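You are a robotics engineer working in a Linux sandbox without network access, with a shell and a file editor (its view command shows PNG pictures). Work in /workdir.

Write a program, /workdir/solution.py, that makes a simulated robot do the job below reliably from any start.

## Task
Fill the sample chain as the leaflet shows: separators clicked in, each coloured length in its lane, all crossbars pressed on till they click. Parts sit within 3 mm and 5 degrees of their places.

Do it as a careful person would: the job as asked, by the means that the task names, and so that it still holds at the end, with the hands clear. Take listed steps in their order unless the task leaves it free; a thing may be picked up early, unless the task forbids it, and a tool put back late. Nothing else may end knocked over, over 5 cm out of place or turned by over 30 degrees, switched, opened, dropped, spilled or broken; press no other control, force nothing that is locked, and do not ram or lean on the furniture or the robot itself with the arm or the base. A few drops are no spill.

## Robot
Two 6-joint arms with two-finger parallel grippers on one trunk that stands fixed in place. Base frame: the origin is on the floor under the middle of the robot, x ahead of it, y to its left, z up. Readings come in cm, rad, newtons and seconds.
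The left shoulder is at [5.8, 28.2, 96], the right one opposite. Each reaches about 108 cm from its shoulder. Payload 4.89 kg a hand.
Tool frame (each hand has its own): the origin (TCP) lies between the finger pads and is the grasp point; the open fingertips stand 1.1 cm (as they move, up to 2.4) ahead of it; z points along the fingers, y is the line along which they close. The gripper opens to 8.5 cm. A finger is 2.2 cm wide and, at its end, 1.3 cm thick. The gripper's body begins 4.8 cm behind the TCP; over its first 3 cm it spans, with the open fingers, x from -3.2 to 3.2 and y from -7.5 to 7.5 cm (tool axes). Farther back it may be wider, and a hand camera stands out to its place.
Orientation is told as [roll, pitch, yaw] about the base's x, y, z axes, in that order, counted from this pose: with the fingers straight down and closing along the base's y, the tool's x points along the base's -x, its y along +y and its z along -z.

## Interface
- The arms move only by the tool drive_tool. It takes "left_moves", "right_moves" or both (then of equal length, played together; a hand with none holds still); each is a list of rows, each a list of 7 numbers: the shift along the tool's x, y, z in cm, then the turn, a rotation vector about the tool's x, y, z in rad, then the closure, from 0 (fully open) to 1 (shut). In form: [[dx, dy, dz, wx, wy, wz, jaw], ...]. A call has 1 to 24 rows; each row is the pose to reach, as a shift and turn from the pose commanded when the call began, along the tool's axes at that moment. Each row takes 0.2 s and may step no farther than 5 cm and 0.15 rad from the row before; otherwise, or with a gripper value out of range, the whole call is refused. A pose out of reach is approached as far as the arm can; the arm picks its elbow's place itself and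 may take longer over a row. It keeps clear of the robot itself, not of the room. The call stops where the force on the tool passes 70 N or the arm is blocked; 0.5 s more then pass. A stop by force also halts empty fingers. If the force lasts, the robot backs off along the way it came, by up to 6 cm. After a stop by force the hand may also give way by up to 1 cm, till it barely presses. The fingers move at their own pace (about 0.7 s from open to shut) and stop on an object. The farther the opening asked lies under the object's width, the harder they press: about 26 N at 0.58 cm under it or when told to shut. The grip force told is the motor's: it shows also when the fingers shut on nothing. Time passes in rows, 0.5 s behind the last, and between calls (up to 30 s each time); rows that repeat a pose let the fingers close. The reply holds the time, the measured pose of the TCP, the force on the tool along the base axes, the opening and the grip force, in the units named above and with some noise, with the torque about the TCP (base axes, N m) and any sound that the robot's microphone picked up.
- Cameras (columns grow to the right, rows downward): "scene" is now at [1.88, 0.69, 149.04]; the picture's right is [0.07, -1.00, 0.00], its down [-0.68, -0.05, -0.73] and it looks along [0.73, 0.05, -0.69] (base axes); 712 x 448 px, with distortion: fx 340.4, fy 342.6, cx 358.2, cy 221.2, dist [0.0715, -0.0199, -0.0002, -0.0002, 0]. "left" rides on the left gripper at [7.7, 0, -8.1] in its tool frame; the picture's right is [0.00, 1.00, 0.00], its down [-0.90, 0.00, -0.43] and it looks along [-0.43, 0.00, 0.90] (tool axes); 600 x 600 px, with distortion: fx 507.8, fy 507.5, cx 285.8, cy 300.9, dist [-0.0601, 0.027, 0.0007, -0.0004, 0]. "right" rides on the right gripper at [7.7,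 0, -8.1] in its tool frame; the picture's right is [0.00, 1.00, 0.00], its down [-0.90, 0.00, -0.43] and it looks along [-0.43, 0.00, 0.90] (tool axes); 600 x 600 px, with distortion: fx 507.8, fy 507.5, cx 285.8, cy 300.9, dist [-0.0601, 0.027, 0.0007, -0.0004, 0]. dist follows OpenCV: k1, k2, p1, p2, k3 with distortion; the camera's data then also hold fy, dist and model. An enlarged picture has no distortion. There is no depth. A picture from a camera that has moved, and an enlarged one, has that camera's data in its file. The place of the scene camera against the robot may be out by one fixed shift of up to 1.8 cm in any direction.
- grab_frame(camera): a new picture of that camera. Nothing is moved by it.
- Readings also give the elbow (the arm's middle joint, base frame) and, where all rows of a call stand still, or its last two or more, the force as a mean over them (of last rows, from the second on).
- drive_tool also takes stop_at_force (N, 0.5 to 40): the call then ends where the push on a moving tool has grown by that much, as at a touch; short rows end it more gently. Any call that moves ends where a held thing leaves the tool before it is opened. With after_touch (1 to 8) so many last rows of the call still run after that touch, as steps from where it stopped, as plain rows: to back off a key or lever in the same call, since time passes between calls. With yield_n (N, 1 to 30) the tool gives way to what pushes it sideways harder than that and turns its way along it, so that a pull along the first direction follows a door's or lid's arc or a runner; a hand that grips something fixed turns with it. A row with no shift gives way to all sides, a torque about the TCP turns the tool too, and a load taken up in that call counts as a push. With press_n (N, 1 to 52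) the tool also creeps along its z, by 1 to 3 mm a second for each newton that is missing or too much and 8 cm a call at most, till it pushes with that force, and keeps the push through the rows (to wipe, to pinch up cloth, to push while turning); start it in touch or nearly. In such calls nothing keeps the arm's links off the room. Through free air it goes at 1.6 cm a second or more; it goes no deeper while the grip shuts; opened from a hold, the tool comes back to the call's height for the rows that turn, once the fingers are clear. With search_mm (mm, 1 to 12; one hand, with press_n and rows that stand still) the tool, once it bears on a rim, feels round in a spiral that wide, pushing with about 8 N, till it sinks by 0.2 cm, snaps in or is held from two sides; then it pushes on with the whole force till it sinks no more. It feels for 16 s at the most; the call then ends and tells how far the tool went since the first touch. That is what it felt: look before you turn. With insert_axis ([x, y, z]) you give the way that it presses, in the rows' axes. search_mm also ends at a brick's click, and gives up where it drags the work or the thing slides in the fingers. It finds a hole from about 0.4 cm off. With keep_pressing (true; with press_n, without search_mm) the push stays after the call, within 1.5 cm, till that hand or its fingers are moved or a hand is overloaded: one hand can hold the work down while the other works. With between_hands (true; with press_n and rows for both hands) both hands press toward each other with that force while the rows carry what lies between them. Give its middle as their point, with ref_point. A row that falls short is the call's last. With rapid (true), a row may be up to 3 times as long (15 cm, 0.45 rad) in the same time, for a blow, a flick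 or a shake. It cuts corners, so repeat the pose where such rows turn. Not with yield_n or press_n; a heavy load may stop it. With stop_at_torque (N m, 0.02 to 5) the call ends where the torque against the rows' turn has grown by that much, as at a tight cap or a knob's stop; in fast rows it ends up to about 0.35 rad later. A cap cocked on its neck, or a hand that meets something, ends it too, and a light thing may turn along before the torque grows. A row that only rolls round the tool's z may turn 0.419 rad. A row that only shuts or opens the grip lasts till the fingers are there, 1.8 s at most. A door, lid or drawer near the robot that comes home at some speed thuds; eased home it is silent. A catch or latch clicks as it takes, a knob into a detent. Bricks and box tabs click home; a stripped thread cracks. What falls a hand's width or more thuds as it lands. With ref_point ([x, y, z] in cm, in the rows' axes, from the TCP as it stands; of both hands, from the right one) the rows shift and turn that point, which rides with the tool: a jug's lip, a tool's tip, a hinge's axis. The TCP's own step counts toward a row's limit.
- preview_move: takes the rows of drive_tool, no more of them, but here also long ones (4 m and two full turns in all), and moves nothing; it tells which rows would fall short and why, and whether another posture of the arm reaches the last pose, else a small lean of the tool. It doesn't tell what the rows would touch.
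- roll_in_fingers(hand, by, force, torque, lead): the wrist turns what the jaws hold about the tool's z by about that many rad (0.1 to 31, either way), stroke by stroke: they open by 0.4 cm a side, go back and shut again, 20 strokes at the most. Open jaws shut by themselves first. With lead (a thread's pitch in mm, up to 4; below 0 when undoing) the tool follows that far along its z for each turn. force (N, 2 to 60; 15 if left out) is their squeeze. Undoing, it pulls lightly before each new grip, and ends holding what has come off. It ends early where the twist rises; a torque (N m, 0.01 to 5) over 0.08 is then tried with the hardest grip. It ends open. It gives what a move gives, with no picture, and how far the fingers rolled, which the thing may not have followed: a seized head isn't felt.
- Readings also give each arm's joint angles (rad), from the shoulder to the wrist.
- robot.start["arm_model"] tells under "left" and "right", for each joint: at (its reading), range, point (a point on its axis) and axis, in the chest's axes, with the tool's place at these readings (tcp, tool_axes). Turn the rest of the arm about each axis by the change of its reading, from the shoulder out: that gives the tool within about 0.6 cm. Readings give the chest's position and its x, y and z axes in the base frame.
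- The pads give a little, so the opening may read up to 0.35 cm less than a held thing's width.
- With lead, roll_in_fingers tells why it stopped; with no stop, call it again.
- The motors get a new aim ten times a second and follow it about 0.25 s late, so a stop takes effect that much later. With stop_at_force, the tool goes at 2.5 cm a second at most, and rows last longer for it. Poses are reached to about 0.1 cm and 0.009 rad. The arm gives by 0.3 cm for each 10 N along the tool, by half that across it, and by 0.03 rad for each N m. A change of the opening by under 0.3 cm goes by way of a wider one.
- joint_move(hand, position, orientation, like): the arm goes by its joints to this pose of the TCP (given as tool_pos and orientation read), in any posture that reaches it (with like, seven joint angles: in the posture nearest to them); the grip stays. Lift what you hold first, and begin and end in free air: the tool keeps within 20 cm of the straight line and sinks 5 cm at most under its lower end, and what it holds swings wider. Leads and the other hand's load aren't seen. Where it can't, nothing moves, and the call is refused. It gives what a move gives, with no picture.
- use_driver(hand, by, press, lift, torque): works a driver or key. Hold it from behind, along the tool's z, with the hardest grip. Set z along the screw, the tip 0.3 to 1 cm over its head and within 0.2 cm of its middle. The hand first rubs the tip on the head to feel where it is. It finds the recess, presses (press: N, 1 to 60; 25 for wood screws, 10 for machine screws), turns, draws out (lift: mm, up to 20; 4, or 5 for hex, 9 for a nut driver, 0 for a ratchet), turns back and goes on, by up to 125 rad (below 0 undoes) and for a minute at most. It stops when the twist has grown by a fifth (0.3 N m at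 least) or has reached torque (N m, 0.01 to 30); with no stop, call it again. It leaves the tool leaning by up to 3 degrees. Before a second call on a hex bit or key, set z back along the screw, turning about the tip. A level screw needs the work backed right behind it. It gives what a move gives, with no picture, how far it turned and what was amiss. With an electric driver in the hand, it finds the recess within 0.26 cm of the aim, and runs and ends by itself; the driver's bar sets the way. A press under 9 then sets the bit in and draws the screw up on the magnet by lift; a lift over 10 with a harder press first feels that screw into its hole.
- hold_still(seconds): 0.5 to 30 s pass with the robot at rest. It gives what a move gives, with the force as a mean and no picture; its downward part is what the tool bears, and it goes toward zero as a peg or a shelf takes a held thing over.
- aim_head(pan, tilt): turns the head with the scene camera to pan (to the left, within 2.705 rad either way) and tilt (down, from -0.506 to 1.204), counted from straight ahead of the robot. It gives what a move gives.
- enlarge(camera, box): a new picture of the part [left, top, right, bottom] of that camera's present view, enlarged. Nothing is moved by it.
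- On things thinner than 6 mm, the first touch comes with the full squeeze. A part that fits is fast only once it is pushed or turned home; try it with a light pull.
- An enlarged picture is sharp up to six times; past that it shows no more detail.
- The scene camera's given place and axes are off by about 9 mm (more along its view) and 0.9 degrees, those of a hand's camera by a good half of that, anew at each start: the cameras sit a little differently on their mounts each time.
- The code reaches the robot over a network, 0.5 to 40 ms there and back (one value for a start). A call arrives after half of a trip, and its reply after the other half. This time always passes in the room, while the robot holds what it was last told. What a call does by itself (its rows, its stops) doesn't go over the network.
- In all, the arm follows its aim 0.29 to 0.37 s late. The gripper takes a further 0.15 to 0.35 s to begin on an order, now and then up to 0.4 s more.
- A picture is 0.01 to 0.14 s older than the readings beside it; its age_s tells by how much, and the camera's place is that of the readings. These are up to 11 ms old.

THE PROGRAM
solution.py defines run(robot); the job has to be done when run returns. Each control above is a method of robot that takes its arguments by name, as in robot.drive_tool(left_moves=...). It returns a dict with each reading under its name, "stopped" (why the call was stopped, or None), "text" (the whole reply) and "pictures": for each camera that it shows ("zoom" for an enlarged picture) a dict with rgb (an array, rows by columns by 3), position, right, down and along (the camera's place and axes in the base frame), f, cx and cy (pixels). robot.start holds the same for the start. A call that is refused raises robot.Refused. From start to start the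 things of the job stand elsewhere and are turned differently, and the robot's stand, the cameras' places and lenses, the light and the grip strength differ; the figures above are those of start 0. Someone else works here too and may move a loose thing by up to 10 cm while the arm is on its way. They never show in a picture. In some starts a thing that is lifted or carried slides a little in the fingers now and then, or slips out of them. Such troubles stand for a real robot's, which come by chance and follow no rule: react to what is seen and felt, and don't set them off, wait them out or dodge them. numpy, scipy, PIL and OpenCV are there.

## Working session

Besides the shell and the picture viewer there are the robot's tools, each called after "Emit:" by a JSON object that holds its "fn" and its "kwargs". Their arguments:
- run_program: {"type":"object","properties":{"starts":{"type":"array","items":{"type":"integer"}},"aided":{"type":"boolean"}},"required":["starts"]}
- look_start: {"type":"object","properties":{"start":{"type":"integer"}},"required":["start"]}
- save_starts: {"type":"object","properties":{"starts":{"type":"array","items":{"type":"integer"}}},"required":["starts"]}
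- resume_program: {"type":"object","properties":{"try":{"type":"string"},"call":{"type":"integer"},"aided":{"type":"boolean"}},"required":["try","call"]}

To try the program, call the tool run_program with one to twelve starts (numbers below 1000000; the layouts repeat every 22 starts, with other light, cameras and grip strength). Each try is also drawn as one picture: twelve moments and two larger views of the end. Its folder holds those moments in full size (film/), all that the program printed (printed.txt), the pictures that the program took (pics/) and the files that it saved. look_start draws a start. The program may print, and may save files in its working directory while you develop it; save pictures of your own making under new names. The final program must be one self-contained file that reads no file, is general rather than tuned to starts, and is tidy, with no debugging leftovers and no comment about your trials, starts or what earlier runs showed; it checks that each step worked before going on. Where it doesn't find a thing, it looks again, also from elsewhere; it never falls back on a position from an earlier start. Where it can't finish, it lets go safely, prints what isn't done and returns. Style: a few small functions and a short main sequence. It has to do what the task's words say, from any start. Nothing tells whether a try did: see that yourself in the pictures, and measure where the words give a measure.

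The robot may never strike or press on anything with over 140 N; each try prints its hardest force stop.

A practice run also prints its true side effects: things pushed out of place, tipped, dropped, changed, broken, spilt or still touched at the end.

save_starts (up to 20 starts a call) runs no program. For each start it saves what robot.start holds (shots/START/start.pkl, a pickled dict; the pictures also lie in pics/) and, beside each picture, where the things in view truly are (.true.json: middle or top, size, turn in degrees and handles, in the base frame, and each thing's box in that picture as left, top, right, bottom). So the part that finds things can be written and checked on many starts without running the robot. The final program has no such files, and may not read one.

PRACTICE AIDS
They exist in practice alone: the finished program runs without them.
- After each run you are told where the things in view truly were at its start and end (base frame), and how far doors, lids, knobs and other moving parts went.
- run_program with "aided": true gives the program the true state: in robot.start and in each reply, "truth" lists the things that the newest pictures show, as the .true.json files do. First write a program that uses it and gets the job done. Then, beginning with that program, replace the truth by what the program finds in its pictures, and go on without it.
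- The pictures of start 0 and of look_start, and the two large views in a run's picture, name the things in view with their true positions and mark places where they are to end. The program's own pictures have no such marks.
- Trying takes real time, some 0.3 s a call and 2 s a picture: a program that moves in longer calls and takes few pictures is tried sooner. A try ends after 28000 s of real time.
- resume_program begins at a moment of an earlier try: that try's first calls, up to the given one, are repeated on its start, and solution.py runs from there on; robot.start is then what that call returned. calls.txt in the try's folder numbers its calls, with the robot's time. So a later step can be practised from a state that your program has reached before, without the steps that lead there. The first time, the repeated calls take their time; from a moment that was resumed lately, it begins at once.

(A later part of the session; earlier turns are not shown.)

View /workdir/runs/017_start6/film.png

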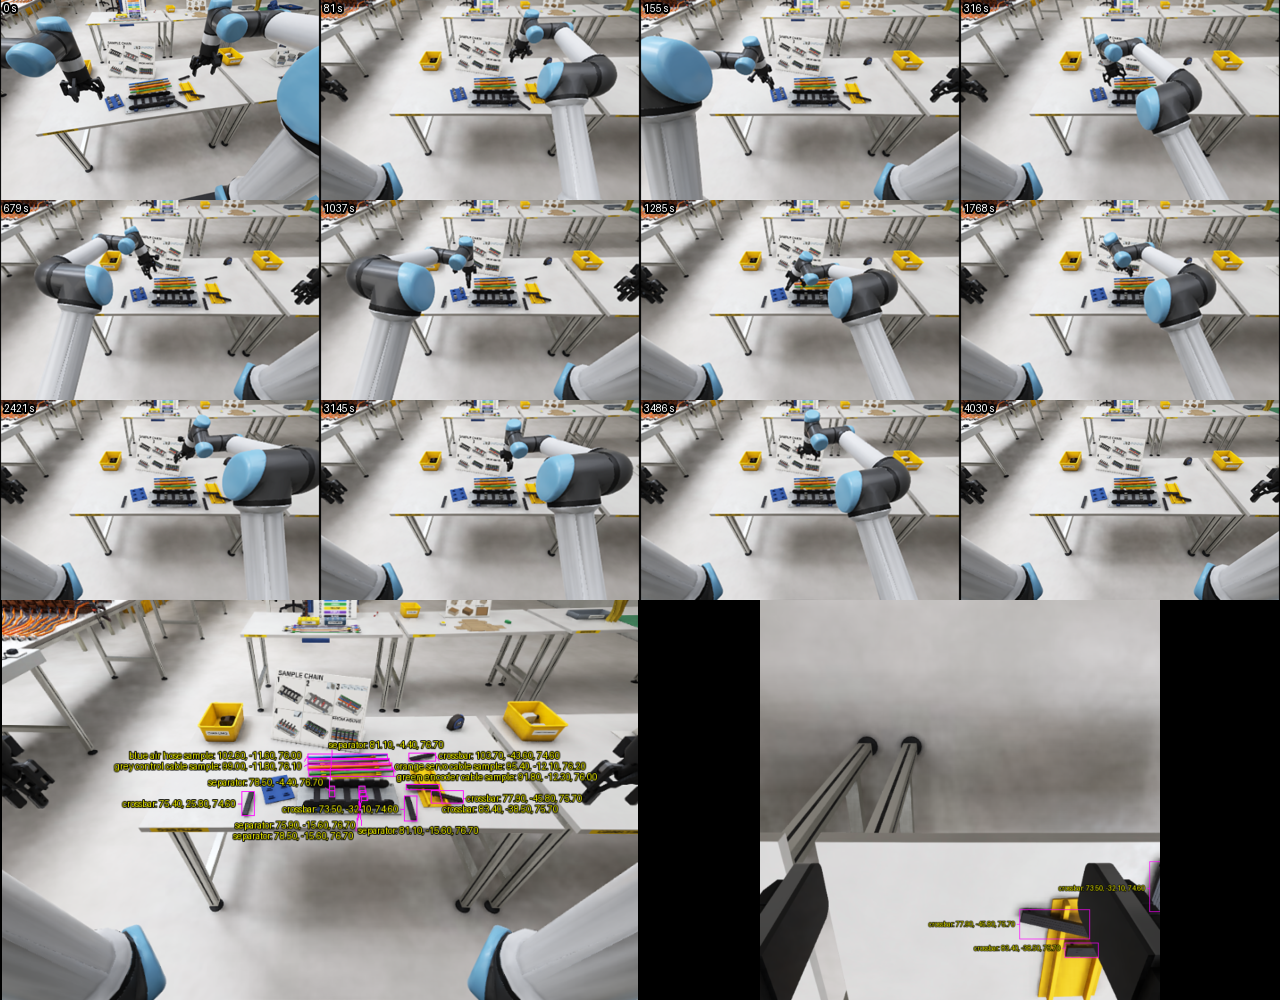

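```bash
cd /workdir && for s in 13 14 15 19; do echo == $s; grep -n -E "^(shut|carried|LOST|BLOCKED)|w 0\.0 " runs/011_start$s/log.txt | cut -c1-170 | head -40; done; grep -n -B8 -A6 "slipped out" runs/017_start19/log.txt | cut -c1-250; grep -l "slipped\|left the tool" runs/*/log.txt
```

```text
== 13
8:shut t 141.8 l [-4.789 34.75   4.691] z [-0.    -0.002 -1.   ] F [ 0.2 -0.6  0.4] T [-0.02 -0.01 -0.01] w 2.03 g 41.8  
9:carried t 144.6 l [-0.755 10.433 11.871] z [-0.005  0.005 -1.   ] F [-0.9  1.4  0. ] T [-0.1  -0.04 -0.02] w 0.0 g 33.4  stopped in row 12 (left hand): the held thing l
10:LOST
13:shut t 152.8 l [-5.519 29.252  4.641] z [-0.001 -0.004 -1.   ] F [-0.2  0.8 -0.9] T [ 0.01  0.04 -0.03] w 2.02 g 41.6  
14:carried t 155.6 l [2.426 5.587 7.971] z [ 0.005  0.002 -1.   ] F [-0.1  0.7  0. ] T [ 0.01 -0.01  0.03] w 2.02 g 41.6  
20:shut t 171.0 l [-0.35  34.132  4.711] z [ 0.002  0.003 -1.   ] F [0.  0.8 0.3] T [ 0.03 -0.01  0.01] w 1.99 g 41.9  
21:carried t 174.0 l [-2.724  5.536  8.171] z [-0.002 -0.002 -1.   ] F [ 0.4 -0.1 -0.3] T [ 0.   -0.02 -0.02] w 1.99 g 41.2  
27:shut t 189.5 l [-1.09  28.513  4.631] z [ 0.007 -0.003 -1.   ] F [ 0.4 -0.1  0.8] T [ 0.   -0.02 -0.03] w 1.99 g 41.9  
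28:carried t 192.7 l [-0.095 -5.579  7.911] z [-0.     0.002 -1.   ] F [-0.3  0.4  0. ] T [ 0.02 -0.03  0.01] w 1.99 g 41.5  
34:shut t 209.2 l [ 4.139 33.563  4.701] z [-0.001  0.007 -1.   ] F [-0.4 -0.5 -0.1] T [0.04 0.   0.02] w 1.98 g 41.9  
35:carried t 212.8 l [ 2.734 -5.724  8.261] z [-0.004  0.005 -1.   ] F [-0.5  0.6 -0.1] T [ 0.03 -0.03 -0.01] w 1.98 g 42.0  
41:shut t 228.5 l [ 3.358 27.855  4.691] z [ 0.003 -0.005 -1.   ] F [ 0.2  0.3 -0.1] T [ 0.02 -0.02  0.02] w 2.02 g 41.8  
42:carried t 231.9 l [-2.715 -5.584  7.821] z [ 0.  0. -1.] F [ 0.4 -0.2  0.6] T [-0.03 -0.05  0.02] w 2.02 g 42.2  
49:shut t 252.4 l [13.815  5.245  3.861] z [-0.002 -0.003 -1.   ] F [-0.8  1.1  0.1] T [-0.08  0.01  0.02] w 1.16 g 41.1  
50:carried t 254.3 l [3.855 0.024 7.571] z [-0.004 -0.    -1.   ] F [ 0.5 -0.6 -0.8] T [-0.04  0.04  0.01] w 1.16 g 42.0  
53:shut t 267.9 l [16.746  5.439  3.911] z [ 0.372  0.048 -0.927] F [-0.9  0.8  0. ] T [-0.06  0.01  0.01] w 1.56 g 41.4  
54:carried t 270.4 l [-4.675 -0.12   7.801] z [ 0.379 -0.003 -0.925] F [-1.8  1.4  6.5] T [-0.07  0.12 -0.01] w 1.56 g 41.9  
57:shut t 286.6 l [20.306  5.843  3.821] z [ 0.376  0.049 -0.925] F [-0.3  0.6  0. ] T [ 0.11  0.02 -0.02] w 1.38 g 41.2  
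58:carried t 289.0 l [0.515 0.01  7.471] z [ 0.379  0.001 -0.925] F [1.1 0.8 0. ] T [ 0.04 -0.03 -0.03] w 1.38 g 42.1  
61:shut t 305.3 l [23.827  6.216  3.761] z [ 0.378  0.045 -0.925] F [ 0.1  0.3 -0.5] T [ 0.02  0.04 -0.03] w 1.2 g 42.2  
62:carried t 307.9 l [-1.865  0.035  7.471] z [ 0.377 -0.002 -0.926] F [-0.3  0.   0.2] T [0.   0.01 0.02] w 1.13 g 41.8  
== 14
8:shut t 157.8 l [ 1.623 31.785  4.751] z [ 0.  0. -1.] F [-0.2 -0.3  0.5] T [0.03 0.   0.  ] w 2.01 g 42.7  
9:carried t 160.7 l [-0.108  5.623  8.271] z [-0.002 -0.002 -1.   ] F [0.3 1.  0.2] T [-0.04  0.01  0.03] w 2.01 g 42.6  
15:shut t 176.9 l [ 4.02  26.784  4.681] z [-0.009  0.001 -1.   ] F [-0.2 -0.5  0.3] T [-0.02  0.04 -0.01] w 1.99 g 42.7  
16:carried t 179.3 l [ 3.122 12.148 11.901] z [-0.     0.002 -1.   ] F [-0.4  0.6 -0.3] T [-0.07 -0.01  0.02] w 0.0 g 34.7  stopped in row 9 (left hand): the held thing l
17:LOST
20:shut t 187.7 l [ 5.642 33.727  4.681] z [ 0.001  0.003 -1.   ] F [0.7 0.2 1.5] T [0.   0.02 0.04] w 2.02 g 42.9  
21:carried t 190.8 l [-2.668  5.585  8.021] z [ 0.002 -0.    -1.   ] F [0.1 0.1 0.9] T [-0.02  0.    0.02] w 2.02 g 42.4  
27:shut t 206.9 l [ 8.229 28.745  4.711] z [ 0.  0. -1.] F [-0.7 -0.2  0.2] T [-0.01 -0.01 -0.02] w 2.01 g 42.9  
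28:carried t 210.2 l [-0.16  -5.597  8.051] z [ 0.002  0.003 -1.   ] F [ 0.5  0.2 -0.7] T [-0.04 -0.01  0.01] w 2.01 g 41.9  
34:shut t 227.3 l [ 9.681 35.668  4.721] z [-0.001 -0.004 -1.   ] F [0.1 0.8 0. ] T [0.   0.03 0.04] w 2.03 g 42.5  
35:carried t 231.0 l [ 2.49  -5.559  7.941] z [ 0.  0. -1.] F [0.1 0.9 0.6] T [0.   0.   0.04] w 2.0 g 43.1  
41:shut t 247.9 l [12.198 30.636  4.671] z [-0.002 -0.003 -1.   ] F [-0.6  0.2 -0.1] T [-0.03  0.03 -0.04] w 1.99 g 43.2  
42:carried t 251.4 l [-2.69  -5.525  8.091] z [-0.003 -0.005 -1.   ] F [ 0.4  0.6 -0.4] T [-0.04  0.02  0.01] w 1.99 g 42.9  
49:shut t 273.1 l [12.11   2.977  3.931] z [-0.    -0.002 -1.   ] F [0.6 0.2 0.8] T [0.08 0.03 0.  ] w 1.17 g 42.8  
50:carried t 275.1 l [ 4.136 -0.037  9.061] z [ 0.007  0.007 -1.   ] F [-0.5  0.1 -0.1] T [ 0.01 -0.04 -0.01] w 0.0 g 34.3  stopped in row 6 (left hand): the held thing l
53:shut t 289.1 l [14.918  2.694  3.851] z [ 0.375 -0.039 -0.926] F [-0.9 -0.4  0.5] T [-0.07  0.01 -0.05] w 1.56 g 42.6  
54:carried t 291.4 l [-4.584  0.074  7.841] z [ 0.381 -0.003 -0.925] F [1.1 1.8 4.3] T [0.09 0.02 0.02] w 1.56 g 42.3  
57:shut t 306.8 l [18.477  2.327  3.801] z [ 0.377 -0.036 -0.926] F [-0.2  0.   0.1] T [ 0.12 -0.03  0.  ] w 1.35 g 42.5  
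58:carried t 309.1 l [0.666 0.059 7.411] z [ 0.381 -0.005 -0.925] F [-0.2 -0.1 -0.6] T [0.02 0.01 0.  ] w 1.35 g 42.9  
61:shut t 325.1 l [22.155  1.85   3.781] z [ 0.375 -0.041 -0.926] F [ 0.   1.3 -0.2] T [0.03 0.   0.04] w 1.13 g 43.6  
62:carried t 327.8 l [-2.044 -0.028  7.261] z [ 0.381 -0.002 -0.925] F [-0.3 -1.2  0.1] T [-0.01 -0.03 -0.03] w 1.13 g 42.9  
== 15
8:shut t 156.8 l [ 9.341 33.8    4.621] z [-0.002 -0.001 -1.   ] F [-0.8 -0.3 -0.5] T [ 0.03 -0.04  0.  ] w 1.99 g 28.7  
9:carried t 159.8 l [-0.248  5.453  8.141] z [ 0.005 -0.005 -1.   ] F [-0.5 -0.1  0.8] T [-0.02  0.    0.  ] w 1.99 g 28.9  
15:shut t 174.4 l [ 6.215 28.888  4.771] z [-0.003 -0.001 -1.   ] F [-0.4  0.   0.9] T [0.   0.02 0.  ] w 2.0 g 29.1  
16:carried t 177.2 l [2.422 5.575 8.471] z [ 0.004 -0.004 -1.   ] F [ 0.7 -0.3 -0.4] T [-0.02 -0.01  0.  ] w 2.0 g 28.6  
22:shut t 192.4 l [13.243 31.323  4.581] z [-0.005 -0.001 -1.   ] F [0.  0.1 0. ] T [-0.01 -0.01  0.  ] w 2.02 g 29.0  
23:carried t 195.4 l [-2.648  5.751  8.031] z [-0.002 -0.002 -1.   ] F [-0.1 -0.4  0.1] T [0.   0.02 0.02] w 2.02 g 29.5  
29:shut t 208.9 l [10.177 26.711  4.771] z [-0.004 -0.002 -1.   ] F [-0.8 -0.8  0.1] T [ 0.01 -0.01 -0.02] w 1.98 g 28.8  
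30:carried t 212.1 l [-0.32  -5.847  7.921] z [ 0.   -0.01 -1.  ] F [-0.8  0.   0. ] T [ 0.02 -0.02  0.  ] w 1.79 g 1.3  
32:search t 234.1 l [-0.31  -5.347  4.011] z [-0.    -0.004 -1.   ] F [-3.2 -2.8  7.6] T [-0.03  0.07  0.01] w 0.0 g 23.8 {'the left tool went since the first touch': [-0
36:shut t 244.7 l [16.845 28.956  4.691] z [ 0.001  0.002 -1.   ] F [-0.1  0.5 -0.4] T [-0.01 -0.01  0.  ] w 2.0 g 28.8  
37:carried t 248.1 l [ 2.73  -5.385  8.291] z [-0.004 -0.004 -1.   ] F [ 0.2 -0.5 -0.2] T [-0.02 -0.04  0.  ] w 2.0 g 28.9  
43:shut t 263.6 l [14.088 24.404  4.761] z [-0.001  0.003 -1.   ] F [-0.2 -1.4 -0.6] T [ 0.    0.02 -0.03] w 1.97 g 28.8  
44:carried t 266.8 l [-2.81  -5.659  8.361] z [-0.005 -0.002 -1.   ] F [-0.2  0.1  0.1] T [0.   0.01 0.  ] w 1.97 g 28.5  
51:shut t 287.4 l [12.525  1.783  3.931] z [-0.007 -0.    -1.   ] F [-1.   0.9 -0.8] T [-0.01  0.    0.03] w 1.16 g 28.9  
52:carried t 289.2 l [3.936 0.166 7.741] z [ 0.002 -0.005 -1.   ] F [-0.8  0.6 -1.3] T [ 0.01  0.02 -0.01] w 1.16 g 28.7  
55:shut t 302.0 l [15.935  1.795  4.161] z [ 0.002 -0.002 -1.   ] F [-0.8 -0.3  0.3] T [-0.03  0.    0.  ] w 1.56 g 28.7  
56:carried t 304.4 l [-4.294 -0.01   7.571] z [-0.003  0.002 -1.   ] F [ 1.1  0.3 -1.1] T [ 0.02 -0.01  0.02] w 1.56 g 29.0  
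59:BLOCKED t 317.6 l [27.017 12.363  3.471] z [ 0.381 -0.011 -0.925] F [-0.6 -0.9 -0.4] T [ 0.   -0.02 -0.02] w 2.42 g 0.1  stopped in row 2 (left hand): the force on the
60:shut t 319.4 l [27.007 12.353  3.541] z [ 0.381 -0.011 -0.925] F [-0.8  0.4  1.6] T [ 0.03  0.01 -0.01] w 0.0 g 19.0  
61:carried t 320.4 l [27.147 12.413  4.621] z [ 0.381 -0.008 -0.925] F [0.8 0.4 0.1] T [-0.06  0.01 -0.05] w 0.0 g 21.9  stopped in row 3 (left hand): the held thing left
64:shut t 336.4 l [22.745  2.     3.791] z [ 0.383  0.01  -0.924] F [-0.5  1.3  0.5] T [0.01 0.01 0.  ] w 1.18 g 28.8  
65:carried t 339.0 l [-2.194  0.002  7.331] z [ 0.377  0.006 -0.926] F [-0.1 -0.3 -0.7] T [-0.01 -0.01 -0.03] w 1.18 g 28.9  
== 19
8:shut t 150.9 l [-6.118 31.435  4.683] z [ 0.007 -0.002 -1.   ] F [-0.3 -0.6 -0.6] T [0.   0.04 0.  ] w 2.01 g 38.9  
9:carried t 153.8 l [0.141 5.657 8.053] z [ 0.003 -0.004 -1.   ] F [0.1 0.1 0.2] T [0.05 0.01 0.  ] w 2.01 g 39.4  
15:shut t 170.0 l [-3.363 26.592  4.683] z [-0.008  0.004 -1.   ] F [ 0.  -0.2  0.6] T [ 0.   -0.01  0.  ] w 2.01 g 39.2  
16:carried t 172.8 l [2.461 5.485 8.173] z [ 0.004  0.003 -1.   ] F [-0.4  0.1  0.2] T [ 0.04 -0.03  0.01] w 2.01 g 38.5  
22:shut t 188.3 l [-2.285 33.64   4.683] z [-0.002 -0.001 -1.   ] F [-0.3  0.7  0. ] T [ 0.02  0.01 -0.02] w 2.01 g 38.6  
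23:carried t 191.5 l [-2.659  5.591  8.173] z [ 0.    -0.003 -1.   ] F [0.2 0.  0.1] T [0.01 0.   0.01] w 2.01 g 38.5  
29:shut t 207.9 l [ 0.529 28.817  4.663] z [ 0.001 -0.005 -1.   ] F [-0.1  0.  -0.2] T [0.01 0.   0.  ] w 2.02 g 39.2  
30:carried t 211.2 l [-0.043 -5.592  8.083] z [-0.004 -0.003 -1.   ] F [ 0.9 -1.2  0.4] T [0.   0.01 0.03] w 2.02 g 38.3  
36:shut t 233.5 l [ 1.568 35.986  4.693] z [-0.003 -0.001 -1.   ] F [-0.3 -0.2 -0.2] T [ 0.   -0.01 -0.03] w 2.02 g 38.6  
37:carried t 237.3 l [ 2.627 -5.616  7.953] z [ 0.002  0.002 -1.   ] F [-0.2  0.2 -0.3] T [-0.01 -0.01  0.  ] w 2.02 g 39.0  
43:shut t 262.5 l [ 4.472 31.162  4.723] z [ 0.002  0.003 -1.   ] F [0.5 0.1 0.2] T [ 0.05  0.01 -0.01] w 2.03 g 39.1  
44:carried t 266.0 l [-2.343 -5.479  8.043] z [-0.004  0.    -1.   ] F [-1.  -1.1 -0.5] T [ 0.01  0.   -0.04] w 2.03 g 38.2  
51:shut t 303.1 l [13.369  3.981  3.853] z [ 0.002  0.    -1.   ] F [0.2 0.1 0.8] T [-0.02  0.   -0.03] w 1.16 g 39.2  
52:carried t 305.0 l [3.904 0.063 7.573] z [ 0.002  0.002 -1.   ] F [-1.1 -0.8 -1. ] T [0.03 0.01 0.03] w 1.16 g 38.7  
55:shut t 319.4 l [16.989  4.087  4.113] z [-0.002 -0.007 -1.   ] F [0.4 1.3 1.1] T [-0.03 -0.01  0.02] w 1.55 g 39.1  
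56:carried t 321.9 l [-3.946  0.042  7.433] z [ 0.002  0.003 -1.   ] F [ 0.8  0.3 -1.7] T [0.02 0.04 0.  ] w 1.55 g 38.5  
59:shut t 336.6 l [19.829  4.033  3.863] z [ 0.381  0.003 -0.925] F [ 0.9  0.8 -0.4] T [0.05 0.   0.  ] w 1.36 g 38.9  
60:carried t 338.9 l [0.524 0.057 7.423] z [ 0.381 -0.008 -0.925] F [ 0.4  0.7 -1.9] T [-0.02 -0.01  0.  ] w 1.36 g 38.9  
63:shut t 354.8 l [23.519  3.969  3.833] z [ 0.385 -0.    -0.923] F [-0.7  0.2 -0.4] T [ 0.   -0.01  0.02] w 1.16 g 39.0  
64:carried t 357.5 l [-2.046  0.06   7.383] z [ 0.376 -0.001 -0.926] F [-0.2 -0.2  0.4] T [-0.01  0.03 -0.01] w 1.16 g 38.6  
119-  candidate 0.00 (-13.50 -45.00 0.60 | yaw 86 xz 0.00 yz 0.00 zz 1.00)
120- #272 LOST at [-8.13 27.29  0.6 ] 9.0 94 from [-6.1  30.5  10.48]
121- #279 measure l separator sup 0.45 (-8.44 28.78 0.57 | yaw -177 xz -0.98 yz 0.18 zz 0.02) moved 0.13 0.3s T:err [-0.02 -0.08 -0.07] yaw 9.0 tilt 94
122-   seeds ['0.45', '0.70', '0.54', '0.40']
123-   best 0.70 (-7.95 25.61 0.20 | yaw 99 xz -1.00 yz -0.00 zz -0.06)  T:err [-0.06 -0.09 -0.31] yaw 9.0 tilt 94
124-#279 t856 real 2247 cpu 160 ADVANCE separator [-2.6 -5.6  4.3] seated 2
125- #279 PICK left separator cost 0.01 open 3.4 toolz [-0. -0. -1.] held [-0.   0.   0.8] -> (-2.60 -5.60 4.30 | yaw 0 xz 0.00 yz 0.00 zz 1.00)
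126-  #281 pick fit separator sup 0.69 step [ 0.04 -0.04  0.   -0.   -0.    0.  ] T:err [-0.08 -0.05  0.  ] yaw -60.0 tilt 0
127:Trying again: the separator slipped out.
128- #290 let_go
129- #299 LOST at [-2.1  -5.15  1.9 ] -87.0 94 from [-2.66 -5.47  6.44]
130- #309 measure l separator sup 0.74 (-0.55 -4.99 1.80 | yaw -177 xz -1.00 yz -0.00 zz -0.06) moved 0.09 0.4s T:err [-0.13 -0.05 -0.01] yaw -87.0 tilt 94
131-   seeds ['0.74', '0.51', '0.54', '0.41']
132-   best 0.74 (-0.55 -4.99 1.80 | yaw -177 xz -1.00 yz -0.00 zz -0.06)  T:err [-0.13 -0.05 -0.01] yaw -87.0 tilt 94
133-#309 t933 real 2336 cpu 166 ADVANCE separator [-2.6 -5.6  4.3] seated 2
runs/011_start13/log.txt
runs/011_start14/log.txt
runs/011_start15/log.txt
runs/016_start1/log.txt
runs/017_start16/log.txt
runs/017_start19/log.txt
```

```bash
cd /workdir && python3 - <<'E'
import cv2,numpy as np
ims=[cv2.imread(f'shots/{s}/pics/000_{c}.png') for s,c in ((0,'left'),(0,'right'),(5,'left'),(9,'left'),(13,'left'),(14,'left'))]
cv2.imwrite('tmp/v.png',np.vstack([np.hstack(ims[:3]),np.hstack(ims[3:])]))
E
cat dev/e9.py | head -60; cat tmp/ed.py
```

```text
def vantage(arm, target, sight, distance):
    best=None
    now=arm.pose
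    for slant in span(0,.9,.15):
      for az in span(0,6.02,.262):
        along=turn(Z*az)@turn(-Y*slant)@-Z
        for roll in span(0,5.76,.524):
            axes=axes_from(along,turn(Z*roll)@Y)@turn(Y*CAMERA_LEAN)
            if axes[2,2]>-.65: continue
            tool=pose(target-distance*along-axes@CAMERA_AT,axes)
            cost=8*np.linalg.norm(along-sight)+(1+axes[2,2])*3+.2*np.linalg.norm(axes-now[:3,:3])
            if (best is None or cost<best[0]) and tool[2,3]>9.5 and apply(arm.eye.chain,target-distance*along)[0]<104 and arm.reaches(tool): best=cost,tool
        if slant==0: break
def run(robot):
    job=resumed(robot); a=job.left; b=job.right
    a.move(shifted(a.pose,Z*5))
    # outline
    for yaw,jaws in ((np.pi/2,(0,.45,.76,1.)),(0,(.76,))):
        t=pose([-10,14,16],turn(Z*yaw)@FINGERS_DOWN); a.move(t,t)
        if yaw:
            v=b.camera_on(np.array([-10,14,23.]),38,np.pi/2,1.05); b.move(shifted(v,-Y*15),v,v)
        for j in jaws:
            a.jaw=j; a.move(t,t,t); w=b.look(); pickle.dump((w.rgb,w.pose,w.f,w.centre,a.pose,a.reading('grip_width')),open(f'hand_{yaw:.0f}_{j}.pkl','wb'))
    job.park(a); a.jaw=0
    # drag a bar by a fingertip
    T=tr(robot,b); dump(T,'crossbar')
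    for c,tl,by,F in (((85.0,-41.6),0,(-6,0,0),3),((98.7,-33.7),.75,(-3,-8,0),3)):
        p=apply(inverse(b.eye.chain),[*c,74+1.3]); p[2]=1.3
        ax=turn(Y*-tl)@FINGERS_DOWN
        if tl: ax=turn(Y*-tl)@turn(Z*np.pi)@turn(Z*np.pi)@FINGERS_DOWN
        low=ax@[1.1*np.sign(-ax[2,0]) if tl else 0,0,2.42]
        g=pose(p-low,ax); b.jaw=1.; print('reach',b.posture(g))
        b.move(shifted(g,Z*10),shifted(g,Z*1)); b.move(shifted(g,-Z*.5),pace=.2,stop_at_force=F); show(b,'touch')
        n=b.pose; b.move(shifted(n,np.array(by)-Z*.15),pace=.7); show(b,'dragged'); b.move(shifted(b.pose,Z*8)); dump(tr(robot,b,'right'),'crossbar')
    job.park(b)
    # lay separators flat and stand them up again
    T=tr(robot,a); seps=[t for t in T if t[0]=='separator']
    for k,(n,c,yaw,tilt) in enumerate(seps[:3]):
        yaw=np.radians(yaw+90); yaw=(yaw+np.pi/2)%np.pi-np.pi/2
        p=pose([c[0],c[1],2.3],turn(Z*yaw)); g=p@pose([0,0,2.4],FINGERS_DOWN)
        a.jaw=1-3.2/8.5; a.move(shifted(g,Z*10),shifted(g,Z*2.5)); a.move(g,stop_at_force=6); a.jaw=1.; a.move(a.pose,a.pose,a.pose)
        grip=inverse(p)@a.pose; grip[1,3]=0
        q=pose([-8+7*k,47,1.6]); t=q@grip
        a.move(shifted(g,Z*6),shifted(t,Z*7),shifted(t,Z*.7)); a.move(shifted(t,-Z*.3),pace=.1,stop_at_force=1.5); show(a,'stand')
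        if k==2: a.move(shifted(a.pose,Z*1.5)@pose(axes=turn(Y*.5)))
        a.jaw=1-3.2/8.5; a.move(a.pose,a.pose); a.move(shifted(t,Z*7)); a.look(); dump(tr(robot,a,'left'),'separator')
    # cable
    T=tr(robot,a)
    for name,x,r in (('green',4.2,.6),):
        n,c,yaw,tilt=next(t for t in T if name in t[0]); p=pose(c,turn(Z*(np.radians(yaw)%np.pi-np.pi/2)))
        g=p@pose([0,0,2.05],turn(Z*np.pi/2)@FINGERS_DOWN); t=pose([x,0,5.45])@inverse(p)@g
        a.jaw=1-2.2/8.5; a.move(shifted(g,Z*10),shifted(g,Z*2)); a.move(g,stop_at_force=6); a.jaw=1.; a.move(a.pose,a.pose,a.pose)
        a.move(shifted(g,Z*6),shifted(t,Z*2),shifted(t,Z*.5)); a.settle(t); a.jaw=1-2.2/8.5; a.move(a.pose,a.pose); a.move(shifted(t,Z*5)); a.jaw=1.
        for dx,dy in ((-.4,0),(-.3,0),(.3,0),(0,1.),(0,-.5)):
            n,c,yaw,tilt=next(t for t in tr(robot,a,'left') if name in t[0]); print('cable',c,yaw,tilt,'want',dx,dy)
            g=pose([min(c[0],3.8-max(0,2*dx)),0,1.6+2*r+2.42],FINGERS_DOWN)
            a.move(shifted(g,Z*4),shifted(g,Z*.6)); a.move(shifted(g,-Z*.4),pace=.1,stop_at_force=2); show(a,'touch')
            a.move(shifted(a.pose,[2*dx,dy,-.08]),pace=.15); show(a,'moved'); a.move(shifted(a.pose,Z*1),shifted(a.pose,Z*7),pace=1)
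        dump(tr(robot,a,'left'),name)
def sub(path, old, new, count=1):
    path='/workdir/'+path
    s=open(path).read()
    assert old in s, (path, old)
    open(path,'w').write(s.replace(old,new,count))
def between(path, a, b, new):
    path='/workdir/'+path
    s=open(path).read(); i=s.index(a); j=s.index(b,i) if b else len(s)
    open(path,'w').write(s[:i]+new+s[j:])
```

View /workdir/tmp/v.png

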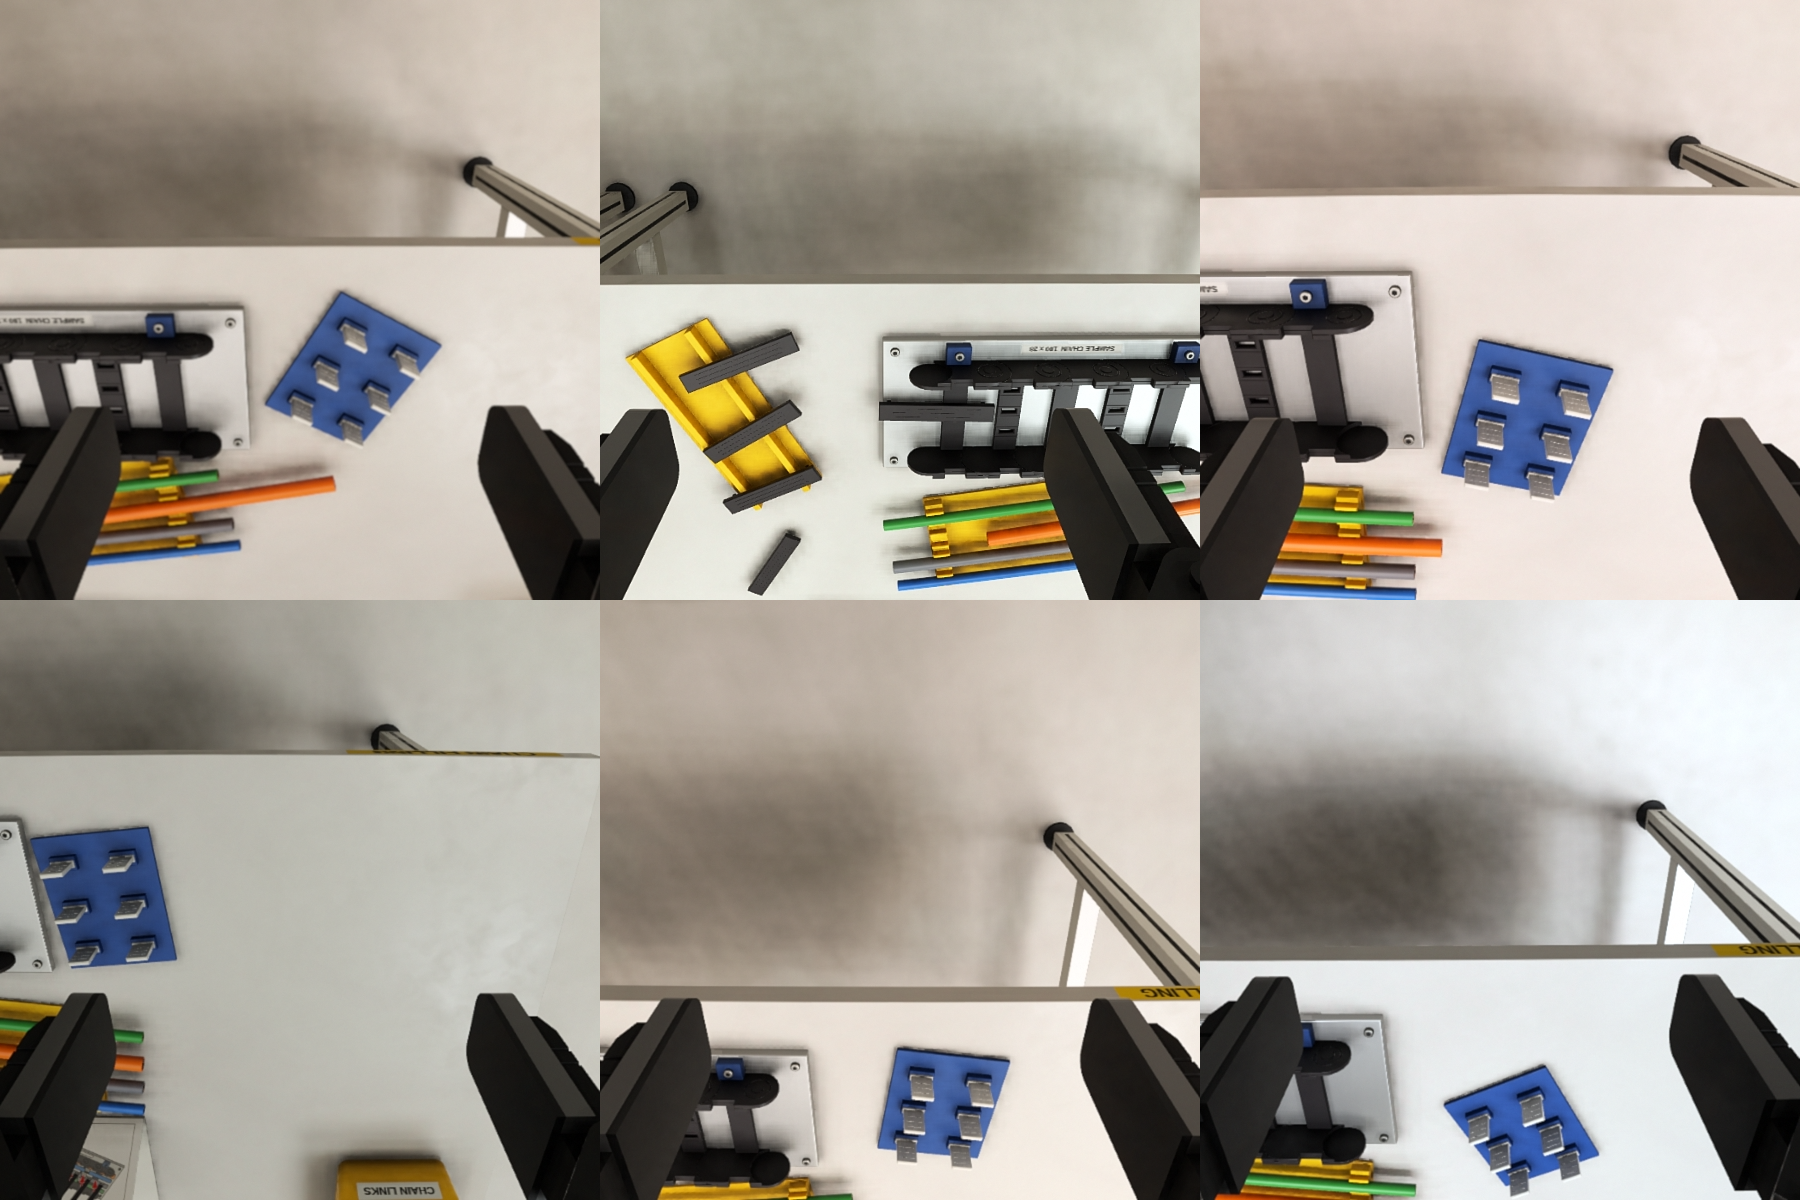

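```bash
cd /workdir && for s in 19 18 16; do echo == $s; grep -A3 "DRAG" runs/017_start$s/log.txt | cut -c1-200 | head -24; done; echo == 6; sed -n '/#369/,$p' runs/017_start6/log.txt | grep -v "check_sockets\|candidate" | cut -c1-190 | head -90
```

```text
== 19
 #441 DRAG right at [0.76 4.   4.17] by [-2.77 -1.6   0.  ]
   #446 t1263 r {'stop_at_force': 4} at [0.73 4.05 5.65] load None F [0.6 0.9 0.4] w 0.02 None stopped in row 8 (right hand): the force on the tool changed by as much as was asked; the commanded pose 
Trying again: something is in the hand's way.
 #446 let_go
== 18
 #192 DRAG left at [ 3.56 -3.38  4.14] by [-3.2  0.   0. ]
   #194 t519 l {'stop_at_force': 4} at [ 3.64 -3.42  5.99] load None F [-0.1  0.6  1.6] w 0.0 None stopped in row 8 (left hand): the force on the tool changed by as much as was asked; the commanded po
Trying again: something is in the hand's way.
 #194 let_go
--
 #228 DRAG left at [ 3.55 -3.    4.17] by [-1.39 -0.8   0.  ]
   #230 t620 l {'stop_at_force': 4} at [ 3.65 -2.81  5.67] load None F [ 0.1 -0.4 -0.9] w 0.0 None stopped in row 9 (left hand): the force on the tool changed by as much as was asked; the commanded po
Trying again: something is in the hand's way.
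 #230 let_go
== 16
 #322 DRAG left at [ 1.72 -1.79  4.28] by [-3.2  0.   0. ]
   #331 t960 l {'stop_at_force': 2} at [ 1.75 -1.88  4.49] load None F [1.1 0.  0.7] w 0.02 None stopped in row 10 (left hand): the force on the tool changed by as much as was asked; the commanded pos
#334 t968 real 2400 cpu 159 ADVANCE separator [-2.6 -5.6  4.3] seated 2
 #341 measure l separator sup 0.36 (1.14 -1.68 1.62 | yaw 99 xz -0.94 yz 0.35 zz -0.01) moved 0.35 0.5s T:err [1.42 0.18 0.04] yaw -81.0 tilt 91
--
 #380 DRAG left at [-2.47 -2.64  3.86] by [ 0.69 -0.4   0.  ]
   #389 t1107 l {'stop_at_force': 2} at [-2.51 -2.62  4.78] load None F [-0.2 -0.9  0.3] w 0.01 None stopped in row 3 (left hand): the force on the tool changed by as much as was asked; the commanded 
#391 t1112 real 2568 cpu 174 ADVANCE separator [-2.6 -5.6  4.3] seated 2
 #398 measure l separator sup 0.76 (-1.27 -2.25 1.19 | yaw -170 xz -1.00 yz -0.00 zz -0.06) moved 0.49 0.3s T:err [ 0.03 -0.06 -0.01] yaw -80.0 tilt 94
--
 #398 DRAG left at [-2.49 -2.46  3.86] by [ 0.69 -0.4   0.  ]
   #404 t1146 l {'stop_at_force': 2} at [-2.49 -2.4   4.75] load None F [ 0.3 -0.1  1.4] w 0.0 None stopped in row 3 (left hand): the force on the tool changed by as much as was asked; the commanded p
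#406 t1151 real 2616 cpu 180 ADVANCE separator [-2.6 -5.6  4.3] seated 2
 #413 measure l separator sup 0.78 (-1.26 -2.24 1.20 | yaw -170 xz -1.00 yz -0.00 zz -0.06) moved 0.47 0.3s T:err [ 0.04 -0.05 -0.01] yaw -80.0 tilt 94
--
 #413 DRAG left at [-2.48 -2.45  3.86] by [ 0.69 -0.4   0.  ]
   #418 t1182 l {'stop_at_force': 2} at [-2.5  -2.45  4.77] load None F [ 0.2 -0.2  0.6] w 0.0 None stopped in row 3 (left hand): the force on the tool changed by as much as was asked; the commanded p
#420 t1187 real 2660 cpu 185 ADVANCE separator [-2.6 -5.6  4.3] seated 2
 #427 measure l separator sup 0.71 (-1.28 -2.26 1.19 | yaw -170 xz -1.00 yz -0.00 zz -0.06) moved 0.49 0.4s T:err [ 0.02 -0.07 -0.01] yaw -80.0 tilt 94
--
 #427 DRAG left at [-2.5  -2.47  3.86] by [ 0.69 -0.4   0.  ]
   #433 t1220 l {'stop_at_force': 2} at [-2.49 -2.47  4.76] load None F [ 1.4 -0.1  0.3] w 0.0 None stopped in row 3 (left hand): the force on the tool changed by as much as was asked; the commanded p
#435 t1225 real 2704 cpu 191 ADVANCE separator [-2.6 -5.6  4.3] seated 2
 #442 measure l separator sup 0.75 (-1.28 -2.23 1.19 | yaw -170 xz -1.00 yz -0.00 zz -0.06) moved 0.49 0.3s T:err [ 0.02 -0.05 -0.01] yaw -80.0 tilt 94
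== 6
 #369 measure l stand sup 0.74 (5.25 26.72 0.60 | yaw 18 xz -0.00 yz -0.00 zz 1.00) moved 0.33 0.6s T:err [-0.06  0.11  0.  ] yaw -72.0 tilt 0
 #371 LOST at [ 3.54 16.9   1.3 ] 164.0 94 from [ 2.37 20.32 10.75]
 #378 measure l separator sup 0.80 (3.00 15.42 1.20 | yaw 74 xz -1.00 yz -0.00 zz -0.06) moved 0.12 0.3s T:err [-0.11  0.06 -0.01] yaw 164.0 tilt 94
   seeds ['0.80', '0.45', '0.40', '0.50']
   best 0.80 (3.00 15.42 1.20 | yaw 74 xz -1.00 yz -0.00 zz -0.06)  T:err [-0.11  0.06 -0.01] yaw 164.0 tilt 94
#378 t990 real 2552 cpu 208 ADVANCE separator [-2.6 -5.6  4.3] seated 2
 #378 DRAG left at [ 3.33 16.61  3.86] by [0.  3.2 0. ]
   #385 t1011 l {'stop_at_force': 2} at [ 3.32 16.63  3.87] load None F [-0.5 -0.4  1.2] w 0.02 None stopped in row 12 (left hand): the force on the tool changed by as much as was asked; the
#388 t1020 real 2584 cpu 211 ADVANCE separator [-2.6 -5.6  4.3] seated 2
 #395 measure l separator sup 0.29 (2.83 17.24 1.33 | yaw -105 xz -0.99 yz 0.00 zz 0.13) moved 0.24 0.3s T:err [-0.3  -0.72  0.02] yaw 165.0 tilt 84
The separator is not where it was.
#397 find stand x1
 #404 measure l stand sup 0.71 (5.23 26.71 0.61 | yaw 18 xz -0.00 yz -0.00 zz 1.00) moved 0.31 0.4s T:err [-0.08  0.1   0.01] yaw -72.0 tilt 0
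 #406 LOST at [ 3.54 19.5   1.1 ] 165.0 84 from [ 3.   17.34  1.2 ]
 #413 measure l separator sup 0.82 (3.04 17.96 1.43 | yaw -102 xz -0.99 yz 0.01 zz 0.12) moved 0.19 0.3s T:err [-0.09 -0.01  0.14] yaw 165.0 tilt 84
   seeds ['0.82', '0.44', '0.53', '0.40']
   best 0.82 (3.04 17.96 1.43 | yaw -102 xz -0.99 yz 0.01 zz 0.12)  T:err [-0.09 -0.01  0.14] yaw 165.0 tilt 84
#413 t1080 real 2664 cpu 219 ADVANCE separator [-2.6 -5.6  4.3] seated 2
 #413 PICK left separator cost 0.26 open 3.4 toolz [ 0.19  0.06 -0.98] held [-0.08  0.    1.01] -> (-2.60 -5.60 4.30 | yaw 0 xz 0.00 yz 0.00 zz 1.00)
  #416 pick fit separator sup 0.75 step [ 0.03 -0.05  0.   -0.    0.   -0.  ] T:err [-0.07  0.08  0.01] yaw -72.0 tilt 0
   #429 t1117 l {'press_n': 14, 'search_mm': 4} at [-2.78 -5.61  5.34] load [-2.56 -5.62  4.33] F [-0.2 -0.6  1.1] w 2.0 snap stopped in row 4 (left hand): it sank and bears again, or is hel
#431 t1121 real 2716 cpu 222 ADVANCE separator [2.6 5.6 4.3] seated 3
 #431 PICK left separator cost 0.12 open 3.4 toolz [-0. -0. -1.] held [-0.   0.   0.8] -> (2.60 5.60 4.30 | yaw 0 xz 0.00 yz 0.00 zz 1.00)
  #433 pick fit separator sup 0.72 step [ 0.09 -0.01  0.   -0.   -0.    0.  ] T:err [-0.06  0.1   0.01] yaw -72.0 tilt 0
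 #439 forced drop u 0.60 at [ 5.72 13.46  9.68]
Trying again: forced drop.
 #440 let_go
 #447 LOST at [10.28  6.42  0.9 ] 153.0 118 from [ 5.74 13.47 10.4 ]
 #458 measure r separator sup 0.92 (9.53 5.23 0.14 | yaw 64 xz -0.87 yz -0.01 zz -0.49) moved 0.13 0.5s T:err [ 0.01 -0.06  0.02] yaw 153.0 tilt 118
   seeds ['0.92', '0.46', '0.34', '0.69']
   best 0.92 (9.53 5.23 0.14 | yaw 64 xz -0.87 yz -0.01 zz -0.49)  T:err [ 0.01 -0.06  0.02] yaw 153.0 tilt 118
#458 t1213 real 3212 cpu 269 ADVANCE separator [2.6 5.6 4.3] seated 3
 #458 PICK left separator cost 0.12 open 3.4 toolz [-0. -0. -1.] held [-0.   0.   0.8] -> (2.60 5.60 4.30 | yaw 0 xz 0.00 yz 0.00 zz 1.00)
  #462 pick fit separator sup 0.73 step [ 0.11 -0.03  0.   -0.   -0.    0.  ] T:err [-0.02  0.03  0.01] yaw -72.0 tilt 0
   #475 t1254 l {'press_n': 14, 'search_mm': 4} at [2.69 5.58 5.14] load [2.69 5.58 4.32] F [-0.6 -0.2  0. ] w 2.0 snap stopped in row 4 (left hand): it sank and bears again, or is held from
#477 t1258 real 3259 cpu 271 ADVANCE separator [0.  5.6 4.3] seated 4
 #477 PICK right separator cost 6.71 open 2.5 toolz [ 0.12  0.45 -0.89] held [1.92 0.   1.6 ] -> (11.00 -22.00 3.20 | yaw 90 xz 0.00 yz 0.00 zz 1.00)
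  #482 pick fit separator sup 0.84 step [ 0.01 -0.02  0.06 -0.    0.    0.  ] T:err [-0.03 -0.17  0.14] yaw 165.0 tilt 84
 #489 put_down
   #493 t1299 r {'stop_at_force': 1.5} at [ 10.99 -24.4    2.76] load [ 11.01 -21.99   3.44] F [ 0.9 -0.3  0.6] w 2.01 None stopped in row 7 (right hand): the force on the tool changed by as
#495 t1303 real 3308 cpu 272 ADVANCE separator [0.  5.6 4.3] seated 4
 #502 measure r separator sup 0.70 (10.97 -22.04 3.43 | yaw 90 xz 0.00 yz 0.00 zz 1.00) moved 0.07 0.1s T:err [ 0.   -0.08  0.23] yaw 1.0 tilt 0
#502 t1320 real 3329 cpu 274 ADVANCE separator [0.  5.6 4.3] seated 4
 #502 PICK right separator cost 0.08 open 3.4 toolz [-0.  0. -1.] held [ 0.  -0.   0.8] -> (0.00 5.60 4.30 | yaw 180 xz 0.00 yz 0.00 zz 1.00)
  #504 pick fit separator sup 0.47 step [ 0.08  0.02 -0.    0.    0.    0.  ] T:err [-0.01  0.    0.23] yaw 1.0 tilt 0
 #511 forced drop u 0.00 at [ 10.91 -22.06   9.63]
Trying again: forced drop.
 #512 let_go
 #519 LOST at [ 10.96 -22.07   1.6 ] 1.0 0 from [ 10.92 -22.03  10.43]
 #526 measure r separator sup 0.69 (10.96 -22.11 3.20 | yaw 90 xz -0.00 yz 0.00 zz 1.00) moved 0.04 0.1s T:err [ 0.01 -0.04  0.  ] yaw 1.0 tilt 0
   seeds ['0.69', '0.69', '0.18', '0.18']
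   best 0.69 (10.96 -22.11 3.20 | yaw 90 xz -0.00 yz 0.00 zz 1.00)  T:err [ 0.01 -0.04  0.  ] yaw 1.0 tilt 0
#526 t1368 real 3385 cpu 277 ADVANCE separator [0.  5.6 4.3] seated 4
 #526 PICK right separator cost 0.08 open 3.4 toolz [-0. -0. -1.] held [ 0.  -0.   0.8] -> (0.00 5.60 4.30 | yaw 180 xz 0.00 yz 0.00 zz 1.00)
  #528 pick fit separator sup 0.51 step [-0.   -0.01 -0.    0.    0.   -0.  ] T:err [ 0.01 -0.04  0.  ] yaw 1.0 tilt 0
   #541 t1401 r {'press_n': 14, 'search_mm': 4} at [-0.02  5.68  5.1 ] load [0.07 5.68 4.29] F [-0.2  0.2  1.3] w 2.01 snap stopped in row 4 (right hand): it sank and bears again, or is held
#543 t1404 real 3430 cpu 278 ADVANCE separator [-2.6  5.6  4.3] seated 5
 #543 DRAG right at [10.    6.11  3.31] by [-0.8  -1.39  0.  ]
   #549 t1417 r {'stop_at_force': 2} at [10.07  6.09  4.1 ] load None F [-0.5 -0.6  1. ] w 0.0 None stopped in row 5 (right hand): the force on the tool changed by as much as was asked; the 
#551 t1423 real 3453 cpu 280 ADVANCE separator [-2.6  5.6  4.3] seated 5
 #558 measure r separator sup 0.54 (9.48 5.06 -0.33 | yaw 61 xz -0.67 yz -0.00 zz -0.74) moved 0.92 0.4s T:err [-0.17 -0.53 -0.05] yaw 153.0 tilt 118
#558 t1442 real 3480 cpu 282 ADVANCE separator [-2.6  5.6  4.3] seated 5
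 #558 DRAG right at [10.1   6.53  3.91] by [-0.4  -0.69  0.  ]
   #565 t1464 r {'stop_at_force': 2} at [10.04  6.5   4.21] load None F [-0.6 -0.5  0.6] w 0.02 None stopped in row 9 (right hand): the force on the tool changed by as much as was asked; the
#567 t1469 real 3509 cpu 285 ADVANCE separator [-2.6  5.6  4.3] seated 5
 #575 measure r separator sup 0.32 (9.67 5.92 0.07 | yaw 53 xz -0.35 yz 0.00 zz -0.94) moved 1.40 0.4s T:err [0.13 0.04 0.97] yaw 150.0 tilt 104
The separator is not where it was.
#577 find green length x1
 #584 measure r green length sup 0.99 (13.34 -2.32 2.11 | yaw 94 xz 0.00 yz 0.00 zz 1.00) moved 0.25 2.8s T:err [ 0.04 -0.16  0.11] yaw -86.0 tilt 0
#584 find rack x1
 #592 measure r rack sup 0.71 (18.72 -1.75 0.40 | yaw 94 xz -0.00 yz 0.00 zz 1.00) moved 0.33 0.6s T:err [0.02 0.09 0.05] yaw -86.0 tilt 0
 #594 LOST at [9.87 6.33 0.6 ] 150.0 104 from [ 9.24  4.65 -0.33]
 #602 measure r separator sup 0.91 (9.16 4.92 0.20 | yaw 61 xz -0.98 yz -0.00 zz -0.21) moved 0.09 0.3s T:err [ 0.03 -0.04 -0.06] yaw 150.0 tilt 104
   seeds ['0.91', '0.60', '0.42', '0.45']
   best 0.91 (9.16 4.92 0.20 | yaw 61 xz -0.98 yz -0.00 zz -0.21)  T:err [ 0.03 -0.04 -0.06] yaw 150.0 tilt 104
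#602 t1553 real 3627 cpu 297 ADVANCE separator [-2.6  5.6  4.3] seated 5
 #602 DRAG right at [9.72 5.95 3.05] by [ 0.  -3.2  0. ]
   #609 t1575 r {'stop_at_force': 2} at [9.64 5.95 3.49] load None F [0.  0.9 1.4] w 0.0 None stopped in row 8 (right hand): the force on the tool changed by as much as was asked; the comman
#612 t1584 real 3660 cpu 299 ADVANCE separator [-2.6  5.6  4.3] seated 5
 #620 measure r separator sup 0.29 (9.03 3.35 0.35 | yaw 131 xz -0.98 yz -0.18 zz -0.06) moved 0.40 0.3s T:err [-0.12 -1.71 -0.15] yaw 148.0 tilt 104
The separator is not where it was.
#622 find green length x1
 #629 measure r green length sup 0.99 (13.34 -2.32 2.09 | yaw 94 xz 0.00 yz 0.00 zz 1.00) moved 0.24 3.0s T:err [ 0.04 -0.16  0.09] yaw -86.0 tilt 0
#629 find rack x1
 #637 measure r rack sup 0.73 (18.72 -1.81 0.40 | yaw 94 xz 0.00 yz 0.00 zz 1.00) moved 0.29 0.8s T:err [0.02 0.04 0.05] yaw -86.0 tilt 0
 #639 LOST at [9.97 6.43 0.6 ] 148.0 104 from [9.16 3.   0.2 ]
 #647 measure r separator sup 0.85 (9.14 5.01 0.20 | yaw 59 xz -0.98 yz -0.00 zz -0.21) moved 0.10 0.2s T:err [-0.04 -0.07 -0.06] yaw 148.0 tilt 104
   seeds ['0.85', '0.48', '0.37', '0.41']
   best 0.85 (9.14 5.01 0.20 | yaw 59 xz -0.98 yz -0.00 zz -0.21)  T:err [-0.04 -0.07 -0.06] yaw 148.0 tilt 104
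#647 t1668 real 3777 cpu 311 ADVANCE separator [-2.6  5.6  4.3] seated 5
```

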